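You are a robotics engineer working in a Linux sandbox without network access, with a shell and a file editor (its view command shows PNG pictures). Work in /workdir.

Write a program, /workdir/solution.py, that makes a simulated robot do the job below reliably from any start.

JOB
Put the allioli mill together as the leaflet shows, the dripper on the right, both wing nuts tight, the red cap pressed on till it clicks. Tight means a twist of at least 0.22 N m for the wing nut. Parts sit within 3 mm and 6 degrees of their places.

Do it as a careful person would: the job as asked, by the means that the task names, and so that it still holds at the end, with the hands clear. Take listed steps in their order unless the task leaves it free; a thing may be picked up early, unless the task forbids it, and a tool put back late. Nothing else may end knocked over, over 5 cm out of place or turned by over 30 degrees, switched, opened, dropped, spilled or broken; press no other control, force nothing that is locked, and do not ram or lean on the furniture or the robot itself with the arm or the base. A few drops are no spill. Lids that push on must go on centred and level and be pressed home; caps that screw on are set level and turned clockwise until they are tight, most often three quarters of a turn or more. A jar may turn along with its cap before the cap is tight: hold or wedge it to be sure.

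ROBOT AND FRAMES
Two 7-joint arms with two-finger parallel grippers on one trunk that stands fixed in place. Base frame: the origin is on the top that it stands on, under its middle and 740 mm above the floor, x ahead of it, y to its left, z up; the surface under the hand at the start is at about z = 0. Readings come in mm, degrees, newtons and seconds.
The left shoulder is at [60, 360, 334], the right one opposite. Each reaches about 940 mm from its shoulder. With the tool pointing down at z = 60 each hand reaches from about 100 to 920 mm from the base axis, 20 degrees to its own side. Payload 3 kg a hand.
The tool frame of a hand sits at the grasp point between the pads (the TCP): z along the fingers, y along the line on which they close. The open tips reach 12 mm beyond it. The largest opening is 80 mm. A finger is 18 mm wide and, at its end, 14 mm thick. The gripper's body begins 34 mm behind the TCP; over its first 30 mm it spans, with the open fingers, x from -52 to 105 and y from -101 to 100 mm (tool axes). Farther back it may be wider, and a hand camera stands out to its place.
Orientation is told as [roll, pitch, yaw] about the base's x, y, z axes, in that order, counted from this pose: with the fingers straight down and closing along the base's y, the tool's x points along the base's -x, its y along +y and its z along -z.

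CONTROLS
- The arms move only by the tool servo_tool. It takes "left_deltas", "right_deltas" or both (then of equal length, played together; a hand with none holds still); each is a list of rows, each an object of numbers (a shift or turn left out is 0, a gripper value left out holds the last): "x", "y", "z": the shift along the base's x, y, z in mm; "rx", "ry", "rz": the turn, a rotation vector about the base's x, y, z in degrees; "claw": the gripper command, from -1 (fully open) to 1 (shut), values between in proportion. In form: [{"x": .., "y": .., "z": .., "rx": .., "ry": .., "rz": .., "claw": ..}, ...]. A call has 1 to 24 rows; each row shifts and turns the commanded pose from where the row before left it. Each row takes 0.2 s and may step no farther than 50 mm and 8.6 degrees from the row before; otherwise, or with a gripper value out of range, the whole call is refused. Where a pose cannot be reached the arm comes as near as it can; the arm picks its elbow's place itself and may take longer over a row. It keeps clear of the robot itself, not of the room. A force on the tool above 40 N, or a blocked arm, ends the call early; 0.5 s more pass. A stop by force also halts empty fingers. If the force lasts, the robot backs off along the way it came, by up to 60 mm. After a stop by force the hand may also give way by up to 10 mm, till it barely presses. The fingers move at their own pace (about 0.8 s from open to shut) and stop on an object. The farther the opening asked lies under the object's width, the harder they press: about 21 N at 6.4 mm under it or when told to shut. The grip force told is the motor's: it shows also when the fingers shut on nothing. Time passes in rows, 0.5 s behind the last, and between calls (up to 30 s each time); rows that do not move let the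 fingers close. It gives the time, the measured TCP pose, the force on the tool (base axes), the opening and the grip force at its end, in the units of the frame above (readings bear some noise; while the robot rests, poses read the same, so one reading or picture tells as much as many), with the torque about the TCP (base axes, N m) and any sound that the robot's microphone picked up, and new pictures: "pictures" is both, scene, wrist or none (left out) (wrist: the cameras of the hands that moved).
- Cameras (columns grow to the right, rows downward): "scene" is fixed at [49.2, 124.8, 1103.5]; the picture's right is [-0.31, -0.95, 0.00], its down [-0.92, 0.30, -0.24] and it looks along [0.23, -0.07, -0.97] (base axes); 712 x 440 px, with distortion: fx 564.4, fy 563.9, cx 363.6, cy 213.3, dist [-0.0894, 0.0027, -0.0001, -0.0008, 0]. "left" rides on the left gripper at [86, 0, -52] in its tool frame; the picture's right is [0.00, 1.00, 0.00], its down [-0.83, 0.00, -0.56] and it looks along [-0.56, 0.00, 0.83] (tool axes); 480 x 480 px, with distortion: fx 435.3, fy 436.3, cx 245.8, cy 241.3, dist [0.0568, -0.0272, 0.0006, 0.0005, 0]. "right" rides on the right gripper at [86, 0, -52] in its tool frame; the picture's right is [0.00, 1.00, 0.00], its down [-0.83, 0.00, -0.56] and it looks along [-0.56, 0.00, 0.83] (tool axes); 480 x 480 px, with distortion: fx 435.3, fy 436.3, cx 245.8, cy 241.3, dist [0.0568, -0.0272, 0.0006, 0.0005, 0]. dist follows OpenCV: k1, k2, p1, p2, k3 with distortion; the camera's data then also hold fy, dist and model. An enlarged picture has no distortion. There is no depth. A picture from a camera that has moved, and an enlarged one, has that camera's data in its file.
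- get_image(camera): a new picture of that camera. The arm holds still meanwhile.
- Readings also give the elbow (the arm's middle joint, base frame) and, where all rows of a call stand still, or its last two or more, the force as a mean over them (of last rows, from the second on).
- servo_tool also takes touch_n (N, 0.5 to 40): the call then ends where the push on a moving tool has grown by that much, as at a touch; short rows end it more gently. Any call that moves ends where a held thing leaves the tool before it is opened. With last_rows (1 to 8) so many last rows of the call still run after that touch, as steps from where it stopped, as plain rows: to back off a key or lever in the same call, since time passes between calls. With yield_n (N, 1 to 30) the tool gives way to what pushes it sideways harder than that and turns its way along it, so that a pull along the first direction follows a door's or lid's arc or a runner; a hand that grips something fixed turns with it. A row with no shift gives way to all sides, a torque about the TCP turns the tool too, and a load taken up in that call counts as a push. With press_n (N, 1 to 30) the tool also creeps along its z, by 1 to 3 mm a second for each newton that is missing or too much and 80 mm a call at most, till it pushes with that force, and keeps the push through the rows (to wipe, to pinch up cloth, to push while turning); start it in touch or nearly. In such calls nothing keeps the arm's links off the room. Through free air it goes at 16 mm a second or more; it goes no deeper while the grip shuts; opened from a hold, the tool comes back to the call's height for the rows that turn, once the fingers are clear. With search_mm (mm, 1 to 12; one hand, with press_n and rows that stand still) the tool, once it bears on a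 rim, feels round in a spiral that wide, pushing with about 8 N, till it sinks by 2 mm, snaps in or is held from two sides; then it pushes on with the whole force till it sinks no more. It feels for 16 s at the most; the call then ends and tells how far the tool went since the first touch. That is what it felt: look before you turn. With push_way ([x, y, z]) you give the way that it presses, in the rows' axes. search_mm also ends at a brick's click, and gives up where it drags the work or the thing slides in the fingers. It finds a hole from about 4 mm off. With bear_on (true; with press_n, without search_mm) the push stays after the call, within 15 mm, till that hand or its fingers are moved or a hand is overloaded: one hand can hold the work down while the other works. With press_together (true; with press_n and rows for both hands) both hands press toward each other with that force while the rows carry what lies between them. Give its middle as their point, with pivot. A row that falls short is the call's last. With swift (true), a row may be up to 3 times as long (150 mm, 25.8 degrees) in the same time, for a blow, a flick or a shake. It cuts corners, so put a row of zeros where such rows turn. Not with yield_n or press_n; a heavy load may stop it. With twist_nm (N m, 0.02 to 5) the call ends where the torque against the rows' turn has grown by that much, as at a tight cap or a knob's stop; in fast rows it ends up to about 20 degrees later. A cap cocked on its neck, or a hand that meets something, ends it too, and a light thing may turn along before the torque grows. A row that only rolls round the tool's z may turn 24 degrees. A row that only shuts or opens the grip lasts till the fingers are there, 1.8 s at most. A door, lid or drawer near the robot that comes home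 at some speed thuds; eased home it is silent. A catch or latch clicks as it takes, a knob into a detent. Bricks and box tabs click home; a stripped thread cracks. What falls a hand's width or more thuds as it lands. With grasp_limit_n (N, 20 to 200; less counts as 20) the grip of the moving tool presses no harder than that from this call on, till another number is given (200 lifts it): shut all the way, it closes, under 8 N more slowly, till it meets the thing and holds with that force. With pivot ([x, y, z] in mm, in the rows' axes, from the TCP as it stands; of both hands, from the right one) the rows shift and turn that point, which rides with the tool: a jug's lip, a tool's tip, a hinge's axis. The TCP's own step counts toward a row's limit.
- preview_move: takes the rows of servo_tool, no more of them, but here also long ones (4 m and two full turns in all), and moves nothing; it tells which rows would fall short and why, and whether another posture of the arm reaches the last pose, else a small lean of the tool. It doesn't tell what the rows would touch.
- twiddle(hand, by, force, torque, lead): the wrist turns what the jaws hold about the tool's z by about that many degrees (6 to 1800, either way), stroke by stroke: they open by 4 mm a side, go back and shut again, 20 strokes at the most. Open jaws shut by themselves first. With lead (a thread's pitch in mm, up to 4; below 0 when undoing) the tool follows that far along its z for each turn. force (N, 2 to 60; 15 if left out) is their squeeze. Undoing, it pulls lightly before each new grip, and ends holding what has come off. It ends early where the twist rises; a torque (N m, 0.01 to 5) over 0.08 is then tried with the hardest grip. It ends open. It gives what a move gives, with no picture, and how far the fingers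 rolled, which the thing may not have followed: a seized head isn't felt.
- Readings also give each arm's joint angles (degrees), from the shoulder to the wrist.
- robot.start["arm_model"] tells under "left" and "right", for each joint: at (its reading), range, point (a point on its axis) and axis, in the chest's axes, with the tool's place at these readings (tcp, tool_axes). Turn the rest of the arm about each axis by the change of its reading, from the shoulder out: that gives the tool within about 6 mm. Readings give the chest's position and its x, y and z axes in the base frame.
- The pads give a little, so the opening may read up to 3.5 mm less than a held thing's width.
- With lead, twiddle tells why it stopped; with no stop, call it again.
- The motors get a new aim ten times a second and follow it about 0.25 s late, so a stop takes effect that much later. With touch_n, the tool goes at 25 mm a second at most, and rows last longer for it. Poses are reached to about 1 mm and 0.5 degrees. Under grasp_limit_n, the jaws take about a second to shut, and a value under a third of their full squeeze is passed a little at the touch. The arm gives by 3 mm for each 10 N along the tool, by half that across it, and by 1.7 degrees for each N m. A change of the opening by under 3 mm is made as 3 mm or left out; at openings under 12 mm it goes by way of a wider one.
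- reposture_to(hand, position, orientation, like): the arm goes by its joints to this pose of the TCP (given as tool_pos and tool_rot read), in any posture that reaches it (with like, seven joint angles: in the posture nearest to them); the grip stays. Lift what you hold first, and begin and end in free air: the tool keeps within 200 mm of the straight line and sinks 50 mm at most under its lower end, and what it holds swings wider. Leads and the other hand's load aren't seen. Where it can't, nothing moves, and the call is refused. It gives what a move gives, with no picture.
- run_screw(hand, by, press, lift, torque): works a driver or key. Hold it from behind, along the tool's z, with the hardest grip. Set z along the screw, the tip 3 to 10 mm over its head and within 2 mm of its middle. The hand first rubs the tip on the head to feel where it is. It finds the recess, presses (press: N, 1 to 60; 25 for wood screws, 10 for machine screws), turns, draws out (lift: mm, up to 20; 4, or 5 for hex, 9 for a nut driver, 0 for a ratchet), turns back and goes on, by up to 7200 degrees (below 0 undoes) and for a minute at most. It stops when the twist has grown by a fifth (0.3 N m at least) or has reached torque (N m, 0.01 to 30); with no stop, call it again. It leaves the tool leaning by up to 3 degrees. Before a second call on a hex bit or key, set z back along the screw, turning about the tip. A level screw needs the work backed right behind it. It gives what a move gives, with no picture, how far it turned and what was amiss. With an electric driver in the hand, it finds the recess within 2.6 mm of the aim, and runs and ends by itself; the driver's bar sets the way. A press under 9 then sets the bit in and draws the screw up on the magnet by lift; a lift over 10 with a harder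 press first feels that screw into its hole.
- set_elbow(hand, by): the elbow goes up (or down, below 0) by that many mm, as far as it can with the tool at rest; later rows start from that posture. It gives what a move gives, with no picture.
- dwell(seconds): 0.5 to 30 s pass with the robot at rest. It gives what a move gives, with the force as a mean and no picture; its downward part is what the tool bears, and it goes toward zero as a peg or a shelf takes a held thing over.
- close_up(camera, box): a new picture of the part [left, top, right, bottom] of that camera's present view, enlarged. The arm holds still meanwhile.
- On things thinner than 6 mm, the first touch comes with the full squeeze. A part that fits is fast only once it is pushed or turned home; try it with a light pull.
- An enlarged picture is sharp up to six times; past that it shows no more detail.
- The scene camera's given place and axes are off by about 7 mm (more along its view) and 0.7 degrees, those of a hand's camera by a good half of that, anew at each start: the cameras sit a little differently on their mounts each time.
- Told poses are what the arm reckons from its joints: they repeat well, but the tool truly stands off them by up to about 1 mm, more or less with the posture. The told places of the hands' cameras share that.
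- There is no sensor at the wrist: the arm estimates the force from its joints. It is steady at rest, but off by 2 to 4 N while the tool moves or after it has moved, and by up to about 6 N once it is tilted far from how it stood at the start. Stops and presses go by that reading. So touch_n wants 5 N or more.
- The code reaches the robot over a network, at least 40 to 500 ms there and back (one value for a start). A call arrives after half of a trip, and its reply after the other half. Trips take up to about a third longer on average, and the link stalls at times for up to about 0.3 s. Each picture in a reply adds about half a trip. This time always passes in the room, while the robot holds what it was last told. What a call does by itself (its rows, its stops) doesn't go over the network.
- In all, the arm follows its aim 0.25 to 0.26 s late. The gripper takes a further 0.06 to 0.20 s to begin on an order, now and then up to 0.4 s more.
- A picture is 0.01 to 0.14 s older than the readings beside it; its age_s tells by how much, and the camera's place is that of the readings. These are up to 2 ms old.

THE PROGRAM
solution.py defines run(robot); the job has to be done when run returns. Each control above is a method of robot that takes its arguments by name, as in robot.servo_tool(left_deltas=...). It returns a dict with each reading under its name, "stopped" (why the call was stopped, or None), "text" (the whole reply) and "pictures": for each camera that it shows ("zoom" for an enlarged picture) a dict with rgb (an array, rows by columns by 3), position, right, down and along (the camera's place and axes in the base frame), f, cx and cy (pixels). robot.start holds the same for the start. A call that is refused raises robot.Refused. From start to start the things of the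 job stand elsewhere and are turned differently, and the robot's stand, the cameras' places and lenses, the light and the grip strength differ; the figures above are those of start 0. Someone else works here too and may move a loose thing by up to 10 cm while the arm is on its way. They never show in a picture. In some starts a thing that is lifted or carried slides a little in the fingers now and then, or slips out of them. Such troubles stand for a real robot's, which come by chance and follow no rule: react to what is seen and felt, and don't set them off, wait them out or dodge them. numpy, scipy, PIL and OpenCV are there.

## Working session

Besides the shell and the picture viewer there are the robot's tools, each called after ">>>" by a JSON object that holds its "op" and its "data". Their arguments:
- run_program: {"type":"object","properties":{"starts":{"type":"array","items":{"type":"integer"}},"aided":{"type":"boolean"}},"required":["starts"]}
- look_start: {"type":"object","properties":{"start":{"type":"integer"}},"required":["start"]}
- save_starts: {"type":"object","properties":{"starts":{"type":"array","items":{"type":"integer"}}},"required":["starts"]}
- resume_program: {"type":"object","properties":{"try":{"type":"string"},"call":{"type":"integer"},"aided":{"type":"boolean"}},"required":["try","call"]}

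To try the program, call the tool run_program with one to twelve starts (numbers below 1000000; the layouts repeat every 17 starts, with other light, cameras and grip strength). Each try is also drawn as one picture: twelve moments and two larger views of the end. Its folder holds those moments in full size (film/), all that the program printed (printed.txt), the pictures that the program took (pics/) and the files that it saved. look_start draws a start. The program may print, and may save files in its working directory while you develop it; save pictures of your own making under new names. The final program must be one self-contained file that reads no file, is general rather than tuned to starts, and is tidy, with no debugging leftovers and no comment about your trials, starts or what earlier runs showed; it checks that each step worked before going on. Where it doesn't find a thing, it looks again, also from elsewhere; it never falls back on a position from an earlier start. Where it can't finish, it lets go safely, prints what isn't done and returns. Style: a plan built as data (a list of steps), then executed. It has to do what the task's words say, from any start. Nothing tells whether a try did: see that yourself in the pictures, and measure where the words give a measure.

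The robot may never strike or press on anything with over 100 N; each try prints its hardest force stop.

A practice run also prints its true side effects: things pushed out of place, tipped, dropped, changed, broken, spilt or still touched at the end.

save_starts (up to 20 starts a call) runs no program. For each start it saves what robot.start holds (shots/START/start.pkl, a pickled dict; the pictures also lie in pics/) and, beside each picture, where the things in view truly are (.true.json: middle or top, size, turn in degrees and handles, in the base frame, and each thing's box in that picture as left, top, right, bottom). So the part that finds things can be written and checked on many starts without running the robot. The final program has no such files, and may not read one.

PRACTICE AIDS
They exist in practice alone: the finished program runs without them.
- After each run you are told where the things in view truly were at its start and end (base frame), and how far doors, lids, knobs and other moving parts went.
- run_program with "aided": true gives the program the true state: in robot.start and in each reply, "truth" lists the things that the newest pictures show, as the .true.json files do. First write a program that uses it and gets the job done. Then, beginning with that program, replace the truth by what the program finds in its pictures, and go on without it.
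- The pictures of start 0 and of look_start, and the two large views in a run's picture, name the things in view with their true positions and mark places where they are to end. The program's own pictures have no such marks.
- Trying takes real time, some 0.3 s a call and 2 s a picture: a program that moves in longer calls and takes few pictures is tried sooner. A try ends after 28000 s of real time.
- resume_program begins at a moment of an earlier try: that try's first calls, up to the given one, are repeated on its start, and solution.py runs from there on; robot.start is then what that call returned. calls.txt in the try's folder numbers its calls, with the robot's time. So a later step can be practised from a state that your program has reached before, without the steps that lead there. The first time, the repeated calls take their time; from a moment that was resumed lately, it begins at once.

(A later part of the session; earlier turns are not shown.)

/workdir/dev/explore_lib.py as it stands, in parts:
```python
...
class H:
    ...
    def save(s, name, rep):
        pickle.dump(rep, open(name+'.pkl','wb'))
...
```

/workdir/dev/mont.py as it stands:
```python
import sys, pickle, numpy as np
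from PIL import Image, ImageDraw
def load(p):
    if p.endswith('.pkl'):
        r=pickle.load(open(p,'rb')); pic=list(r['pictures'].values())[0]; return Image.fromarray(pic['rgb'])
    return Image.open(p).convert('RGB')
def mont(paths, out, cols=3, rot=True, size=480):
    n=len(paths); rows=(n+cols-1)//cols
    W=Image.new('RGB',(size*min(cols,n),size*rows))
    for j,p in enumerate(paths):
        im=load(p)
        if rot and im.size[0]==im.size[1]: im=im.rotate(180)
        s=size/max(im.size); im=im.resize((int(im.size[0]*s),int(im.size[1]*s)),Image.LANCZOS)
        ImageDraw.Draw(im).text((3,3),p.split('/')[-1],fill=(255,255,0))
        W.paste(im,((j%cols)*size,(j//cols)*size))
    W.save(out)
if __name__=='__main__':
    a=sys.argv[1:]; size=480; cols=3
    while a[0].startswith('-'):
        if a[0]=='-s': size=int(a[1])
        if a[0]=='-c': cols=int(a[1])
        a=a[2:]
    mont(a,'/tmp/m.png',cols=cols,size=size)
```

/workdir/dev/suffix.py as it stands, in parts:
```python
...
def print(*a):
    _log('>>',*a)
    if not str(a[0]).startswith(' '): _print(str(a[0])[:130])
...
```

View /workdir/runs/052_start257/film.png

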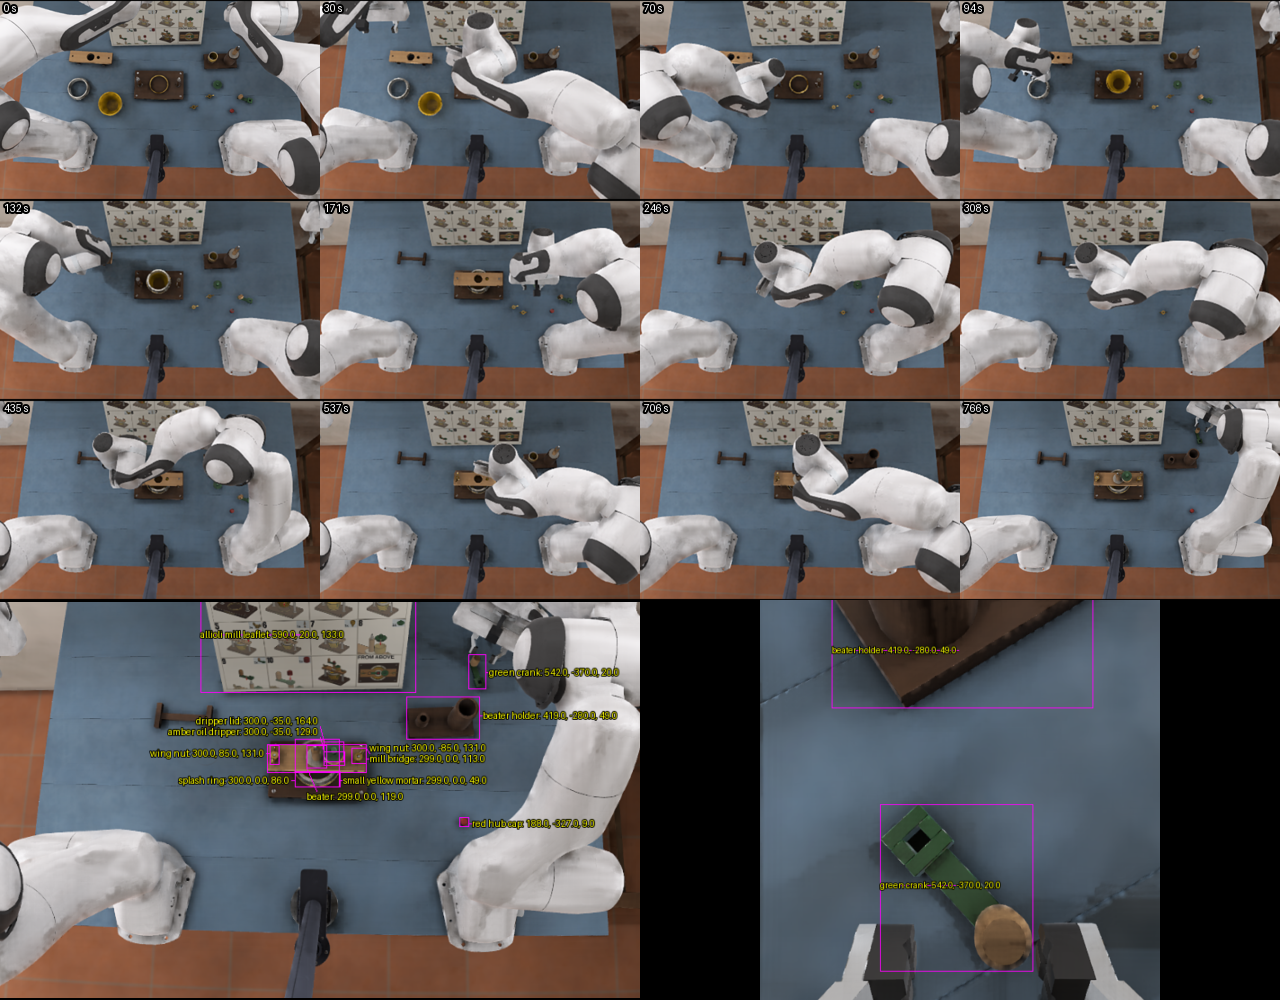

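```bash
cd /workdir && python dev/mont.py -s 520 -c 3 runs/052_start259/f173_CRANK.jpg runs/052_start259/f174_CRANK.jpg runs/052_start259/f175_CRANK.jpg runs/052_start259/f185_CRANK.jpg runs/052_start259/f186_CRANK.jpg runs/052_start259/f187_CRANK.jpg; python - <<'E'
from PIL import Image
im=Image.open('/tmp/m.png'); print(im.size)
E
cp /tmp/m.png /tmp/m1.png; ls shots | head -30; python - <<'E'
import pickle,numpy as np,cv2
from PIL import Image
tiles=[]
for n in (0,1,2,3,4,5):
    s=pickle.load(open(f'/workdir/shots/{n}/start.pkl','rb')); p=s['pictures']['scene']
    R=np.array([p['right'],p['down'],p['along']]); K=np.array([[p['f'],0,p['cx']],[0,p['fy'],p['cy']],[0,0,1]])
    xs=np.arange(1000,-100,-3.0); ys=np.arange(750,-750,-3.0); X,Y=np.meshgrid(xs,ys,indexing='ij')
    P=(np.stack([X,Y,0*X],-1).reshape(-1,3)-p['position'])@R.T
    uv=cv2.projectPoints(P,np.zeros(3),np.zeros(3),K,np.array(p['dist']))[0].reshape(*X.shape,2).astype(np.float32)
    im=cv2.remap(np.asarray(p['rgb']),uv,None,cv2.INTER_LINEAR)
    for x in (700,750,800,850): cv2.line(im,(0,int((1000-x)/3)),(500,int((1000-x)/3)),(255,255,0) if x%100==0 else (255,0,0),1)
    tiles.append(im)
Image.fromarray(np.vstack([np.hstack(tiles[:3]),np.hstack(tiles[3:])])).save('/tmp/top.png')
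E
```

```text
(1560, 1040)
0
1
10
11
12
13
14
15
16
2
3
4
5
6
7
8
9
```

View /tmp/m1.png

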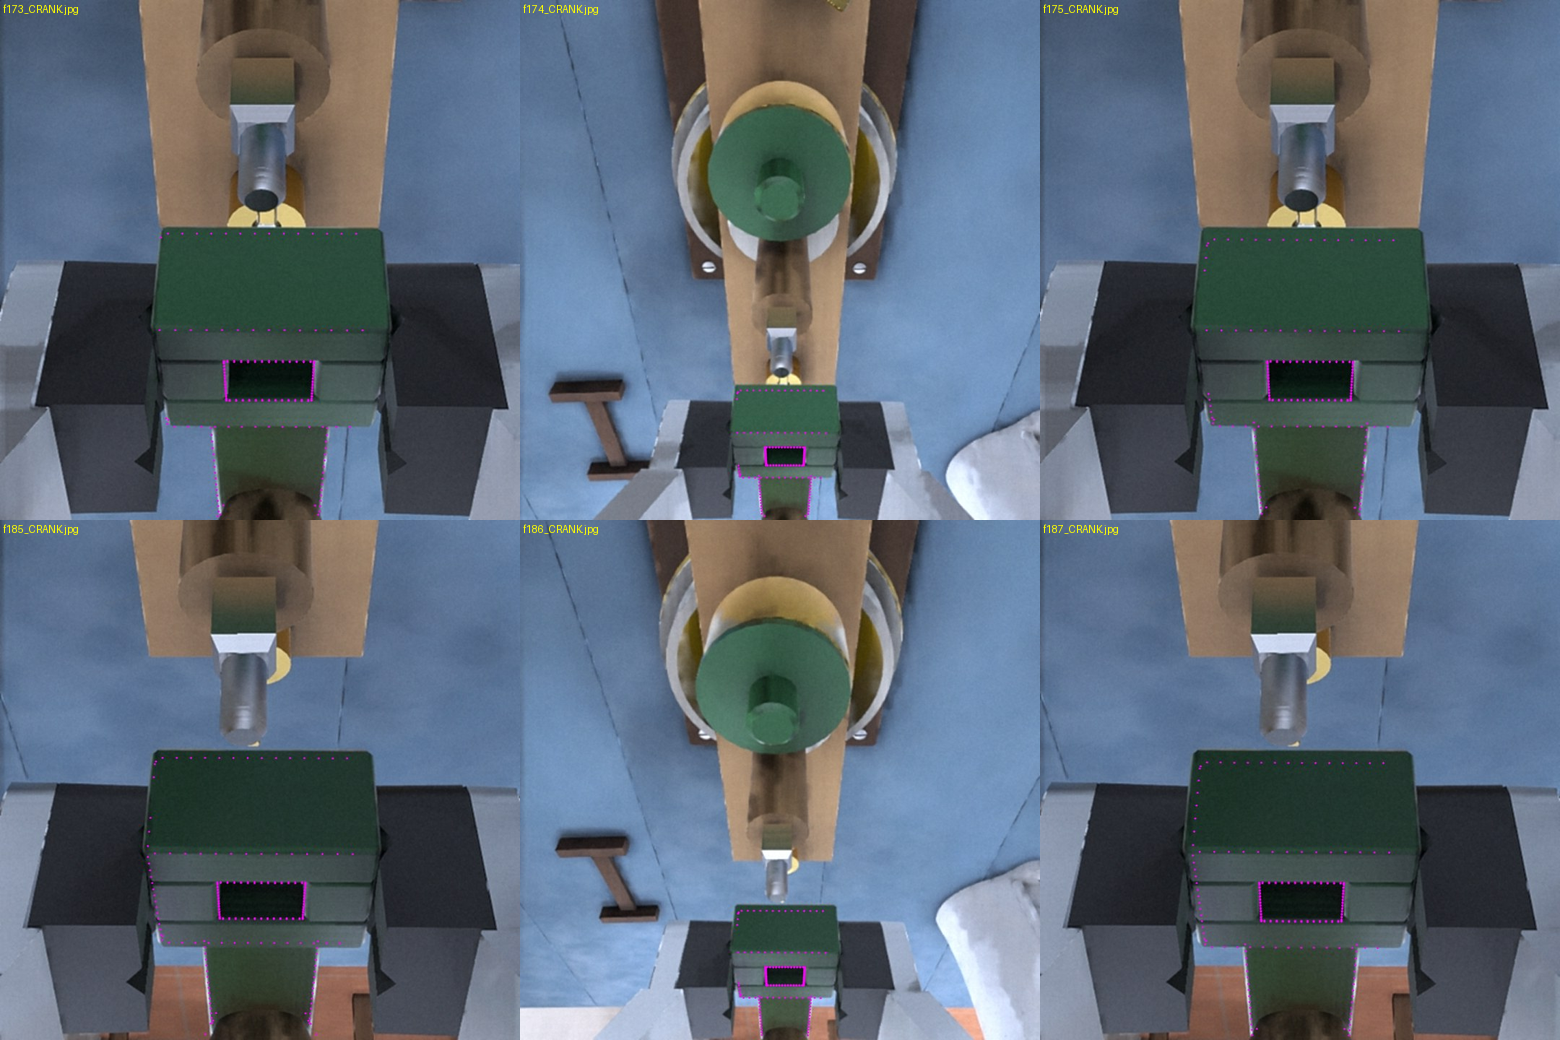

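View /tmp/top.png

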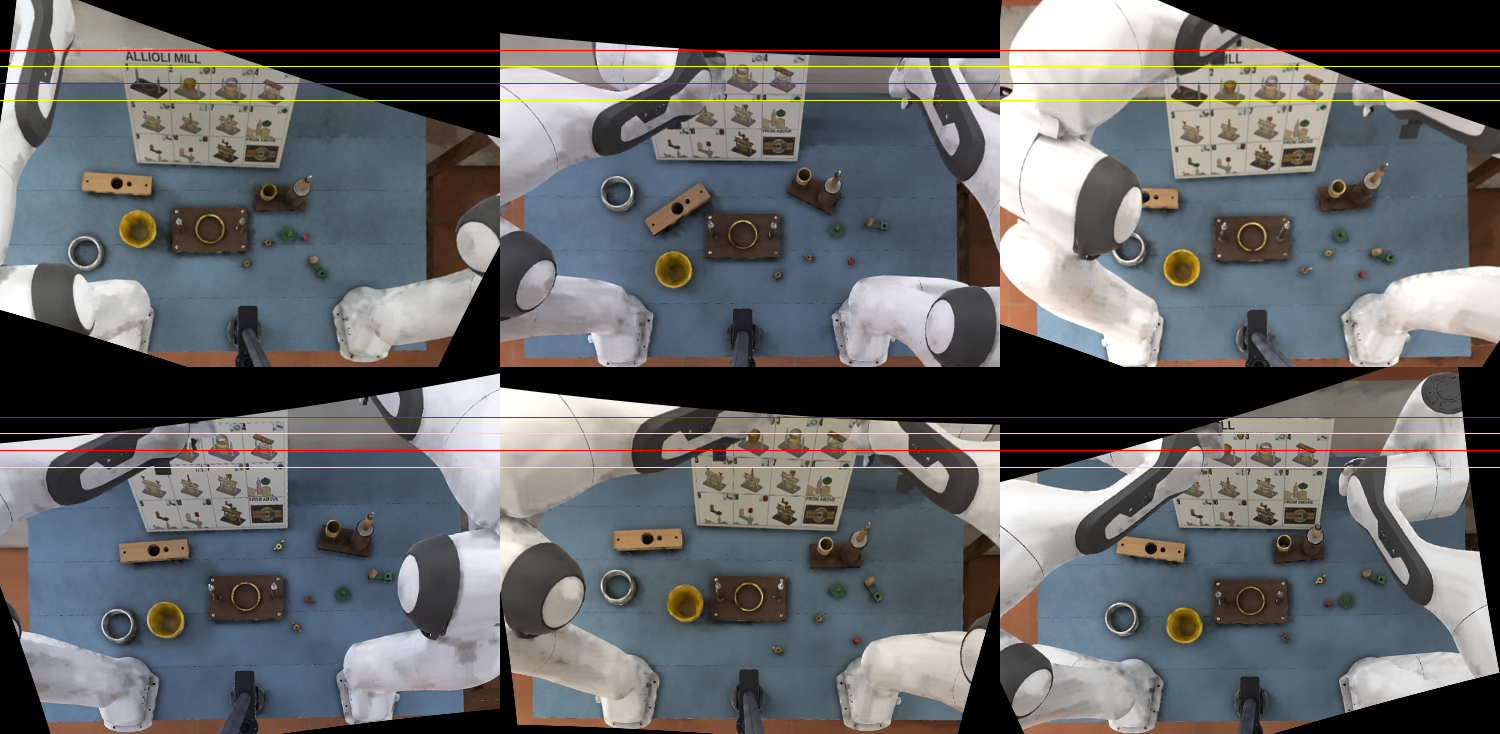

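```bash
cd /workdir; wc -l src/*.py; cat src/60_room.py
```

```text
  104 src/10_geometry.py
  147 src/20_solids.py
  247 src/30_parts.py
  316 src/40_vision.py
  149 src/50_arm.py
  216 src/60_room.py
  615 src/70_skills.py
   43 src/80_plan.py
 1837 total


# ------------------------------------------------------ room and clearance

SAFE_HEIGHT = 300.0
HOVER = 60.0
PASSING_ROOM, LEAST_ROOM = 20.0, 2.0


def face(xs, ys, z, pitch=8.0):
    return dots(*(np.linspace(*ends, int(np.ptp(ends) / pitch) + 2) for ends in (xs, ys)), z)


def shell(half_x, half_y, zs, x=0.0):
    """Points round the sides of a box."""
    xs = x - half_x, x + half_x
    return np.vstack([face(*sides, z) for z in zs for sides in (
        (xs, (-half_y, -half_y)), (xs, (half_y, half_y)), (xs[:1] * 2, (-half_y, half_y)),
        (xs[1:] * 2, (-half_y, half_y)))])


# The gripper's body, its plug box, the camera on its bracket and the wrist, in the tool's axes.
HAND_POINTS = np.unique(np.vstack([
    face((-21, 21), (-100, 100), -34), shell(25, 102, [-46]), shell(29, 102, [-60]),
    shell(33, 103, range(-76, -150, -18)),
    face((-52, -28), (-20, 20), -51), shell(12, 20, (-70, -96), -40),
    face((72, 116), (-22, 22), -60), face((32, 116), (-22, 22), -86),
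    *[hoop([47], z) for z in range(-100, -300, -32)]]), axis=0)
BALL_POINTS = np.vstack([hoop([66 * np.cos(angle)], 66 * np.sin(angle))[::3] for angle in (-1.3, -0.9, -0.45, 0)])
# The forearm as a row of balls: how far back from the wrist, and how far towards the robot's middle.
FOREARM = np.array([(0, 0), (0, 38), (0, 76), (60, 72), (120, 60), (180, 30), (240, 5)])
UPPER_ARM_LENGTH, FOREARM_LENGTH = 327.0, 393.0


def finger_points(opening):
    finger = np.vstack([face((-9, 9), (0, 14), 12, 5), face((-9, 9), (14, 14), -8, 5),
                        face((-10, 10), (27, 27), -26, 5)]) + (0, opening / 2, 0)
    return np.vstack([finger, finger * (1, -1, 1)])


def wrist_centre(hand, tool):
    """Where the forearm ends."""
    on_axis, axis = tool([0, 0, -207]), tool.R[:, 2]
    return on_axis - 88 * unit(np.cross(axis, np.cross((on_axis - hand.shoulder) * (1, 1, 0), axis)))


def forearm_points(hand, tool):
    """Points under the forearm, the elbow being up."""
    reach = wrist_centre(hand, tool) - hand.shoulder
    span, along, axis = np.linalg.norm(reach), unit(reach), tool.R[:, 2]
    cosine = (FOREARM_LENGTH ** 2 + span ** 2 - UPPER_ARM_LENGTH ** 2) / (2 * FOREARM_LENGTH * span)
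    bend = np.arccos(np.clip(cosine, -1, 1)) + np.radians(12)
    ahead = np.cos(bend) * along - np.sin(bend) * unit(UP - along[2] * along)
    left = unit(np.cross(ahead + 0.3 * unit(reach * (1, 1, 0)), axis))
    left = left if left @ np.cross(UP, along) > 0 else -left
    wrist = tool([0, 0, -207]) - 88 * np.cross(axis, left)
    return np.vstack([centre + BALL_POINTS for centre in wrist - FOREARM @ np.array([ahead, hand.side * left])])


def body_points(hand, tool):
    return np.vstack([tool(HAND_POINTS), forearm_points(hand, tool)])


def bulk_points(kind):
    """Points on the undersides of a thing's bulk."""
    return np.vstack([hoop([solid.radius, solid.radius / 2], solid.bottom, solid[:2]) if isinstance(solid, Drum)
                      else face((-solid.half[0], solid.half[0]), (-solid.half[1], solid.half[1]), -solid.half[2])
                      + solid.middle for solid in kind.bulk])


class Thing:
    """A thing in the room, where it was last seen or put; seat: where it was last meant to go."""

    def __init__(self, kind, pose, loose=False):
        self.loose, self.lost, self.seat, self.failed_tools = loose, False, None, []
        self.become(kind, pose)

    def become(self, kind, pose):
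        self.kind, self.pose = kind, pose
        extents = np.array([(np.hypot(solid.x, solid.y) + solid.radius, solid.top) if isinstance(solid, Drum) else
                            (np.hypot(*np.add(np.abs(solid.middle), solid.half)[:2]),
                             solid.middle[2] + (solid.half[1] if solid.slope else solid.half[2]))
                            for solid in kind.bulk])
        self.radius, self.height = extents.max(0)

    def near(self, points, reach):
        """Those of the points that may lie within reach of this thing."""
        points = points[points[:, 2] < self.pose.p[2] + self.height + reach]
        return points[((points[:, :2] - self.pose.p[:2]) ** 2).sum(1) < (self.radius + reach) ** 2]

    def distance(self, points):
        """From the nearest of the points to this thing's bulk, which counts as reaching down to the table."""
        local = self.pose.local(points)
        nearest = np.inf
        for solid in self.kind.bulk:
            if isinstance(solid, Drum):
                beyond = np.stack([np.hypot(local[:, 0] - solid.x, local[:, 1] - solid.y) - solid.radius,
                                   local[:, 2] - solid.top])
            else:
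                x, y, z = ((local - solid.middle) @ turn([solid.slope, 0, 0])).T
                beyond = np.stack([abs(x), abs(y), z]) - np.array(solid.half)[:, None]
            gaps = np.sqrt((np.maximum(beyond, 0) ** 2).sum(0)) + np.minimum(beyond.max(0), 0)
            nearest = gaps.min(initial=nearest)
        return nearest


class Grasp(namedtuple('Grasp', 'thing hand pinch yaw lean side offset', defaults=(0, 0, 1, 0.0))):
    """A way for a hand to take a thing. offset: of the hand's middle, along the line on which it closes."""

    def tool_at(self, pose):
        """The tool's pose, for the thing at that pose."""
        pinch, yaw = self.pinch, self.yaw + (pose.yaw if self.pinch.yaws else 0)
        tips = 12 * np.cos(np.radians(self.lean)) + 11 * abs(np.sin(np.radians(self.lean)))
        point = pose([*pinch.at, max(pinch.height, pinch.floor + tips)])
        point[2] = max(point[2], 1.5 + tips)
        return Pose(point + (self.side * pinch.rim + self.offset) * direction(yaw + 90),
                    turn(-self.side * pinch.slant * direction(yaw)) @ tool_axes(yaw, self.lean))

    @property
    def tool(self):
        return self.tool_at(self.thing.pose)

    @property
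    def opening(self):
        return min(80.0, self.pinch.width + 2 * (self.pinch.margin + abs(self.offset)))


class Room:
    """The things on the table and the room that they leave to the hands."""

    def __init__(self, hands):
        self.things = [Thing(ARM_FOOT, Pose(hand.shoulder * (1, 1, 0))) for hand in hands] + [Thing(MAST, Pose())]

    def add(self, kind, pose, loose=False):
        self.things.append(Thing(kind, pose, loose))
        return self.things[-1]

    def all(self, kind):
        return [thing for thing in self.things if thing.kind.name == kind.name]

    def clearance(self, points, skip=(), enough=25.0):
        for thing in self.things:
            near = () if thing in skip else thing.near(points, max(enough, 0.0))
            if len(near):
                enough = min(enough, thing.distance(near))
        return enough

    def blockers(self, around, skip=()):
        """Shapes near a point that may hide something there."""
        return [(thing.kind.shape, thing.pose) for thing in self.things
                if thing.kind.shape and thing not in skip and thing.distance(around[None]) < 130]

    def hand_room(self, hand, tool, opening, touching):
        """How much room a hand has at a pose and on its way there; the fingers may come close to some things."""
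        room = 25.0
        for pose in (backed_off(tool, back) for back in (0, 25, HOVER)):
            body = body_points(hand, pose)
            room = self.clearance(body, [hand.load], min(room, body[:, 2].min()))
            room = self.clearance(pose(finger_points(opening)), touching, room - 3) + 3
            if room < LEAST_ROOM:
                break
        return room

    def is_open(self, hand, start, goal, room=PASSING_ROOM):
        """Whether the hand and its load keep that much room to everything between two poses, and clear the table."""
        carried = finger_points(hand.opening)
        if hand.load:
            carried = np.vstack([carried, hand.grip(bulk_points(hand.load.kind))])
        sweep = (np.vstack([body_points(hand, pose), pose(carried)])
                 for pose in [start] + hand.glide(start, goal, 10 + room, 15.0))
        return all(points[:, 2].min() > room / 3 and self.clearance(points, [hand.load]) > room for points in sweep)

    def arches(self, hand, start, goal):
        """Yields waypoints that lead up, over whatever is in between and down to the goal, the lowest first."""
        heights = np.arange(min(start.p[2], goal.p[2]), SAFE_HEIGHT + 100, 20.0)
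        for height, room in [(height, PASSING_ROOM) for height in heights] + [(SAFE_HEIGHT + 40, LEAST_ROOM)]:
            tops = [pose.raised(max(0.0, height - pose.p[2])) for pose in (start, goal)]
            if self.is_open(hand, *tops, room):
                yield [start, *tops, goal]

    def route(self, hand, goal, then=()):
        """Waypoints to the goal that the arm can follow, or None. A leaning hand may have to back out first."""
        starts, back = [hand.aim], backed_off(hand.aim, HOVER)
        if hand.load and hand.grasp.lean and self.is_open(hand, hand.aim, back, 0.5):
            starts.append(back)
        for start in starts:
            for waypoints in islice(self.arches(hand, start, goal), 2):
                if hand.can_reach(*waypoints, *then):
                    return waypoints
        return None


def backed_off(tool, distance):
    return tool.nudged([0, 0, -distance, 0, 0, 0])


def strain(hand, tool):
    """How awkward it is for an arm to go up and down at a pose: 0 when easy, above 1 when hardly possible."""
    span = np.hypot(*(wrist_centre(hand, tool) - hand.shoulder)[:2])
    across = -hand.side * (tool.p[1] - hand.shoulder[1])
    return (max(0.0, 245 - span) / 17 + max(0.0, span - 620) / 60 + max(0.0, across - 450) / 250
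            + max(0.0, abs(hand.wrist_turn(tool)) - 120) / 30)


def crowding(room):
    return np.inf if room < LEAST_ROOM else max(0.0, 20 - room) / 12 + max(0.0, 7 - room) / 2


def cheapest(offers, surcharge):
    """Yields (cost, option), the cheapest first; an offer's surcharge is worked out only once it matters."""
    priced = []
    for index, (cost, option) in enumerate(sorted(offers, key=lambda offer: offer[0]) + [(np.inf, None)]):
        while priced and priced[0][0] < cost:
            yield heapq.heappop(priced)[::2]
        if option is not None:
            heapq.heappush(priced, (cost + surcharge(option), index, option))
```

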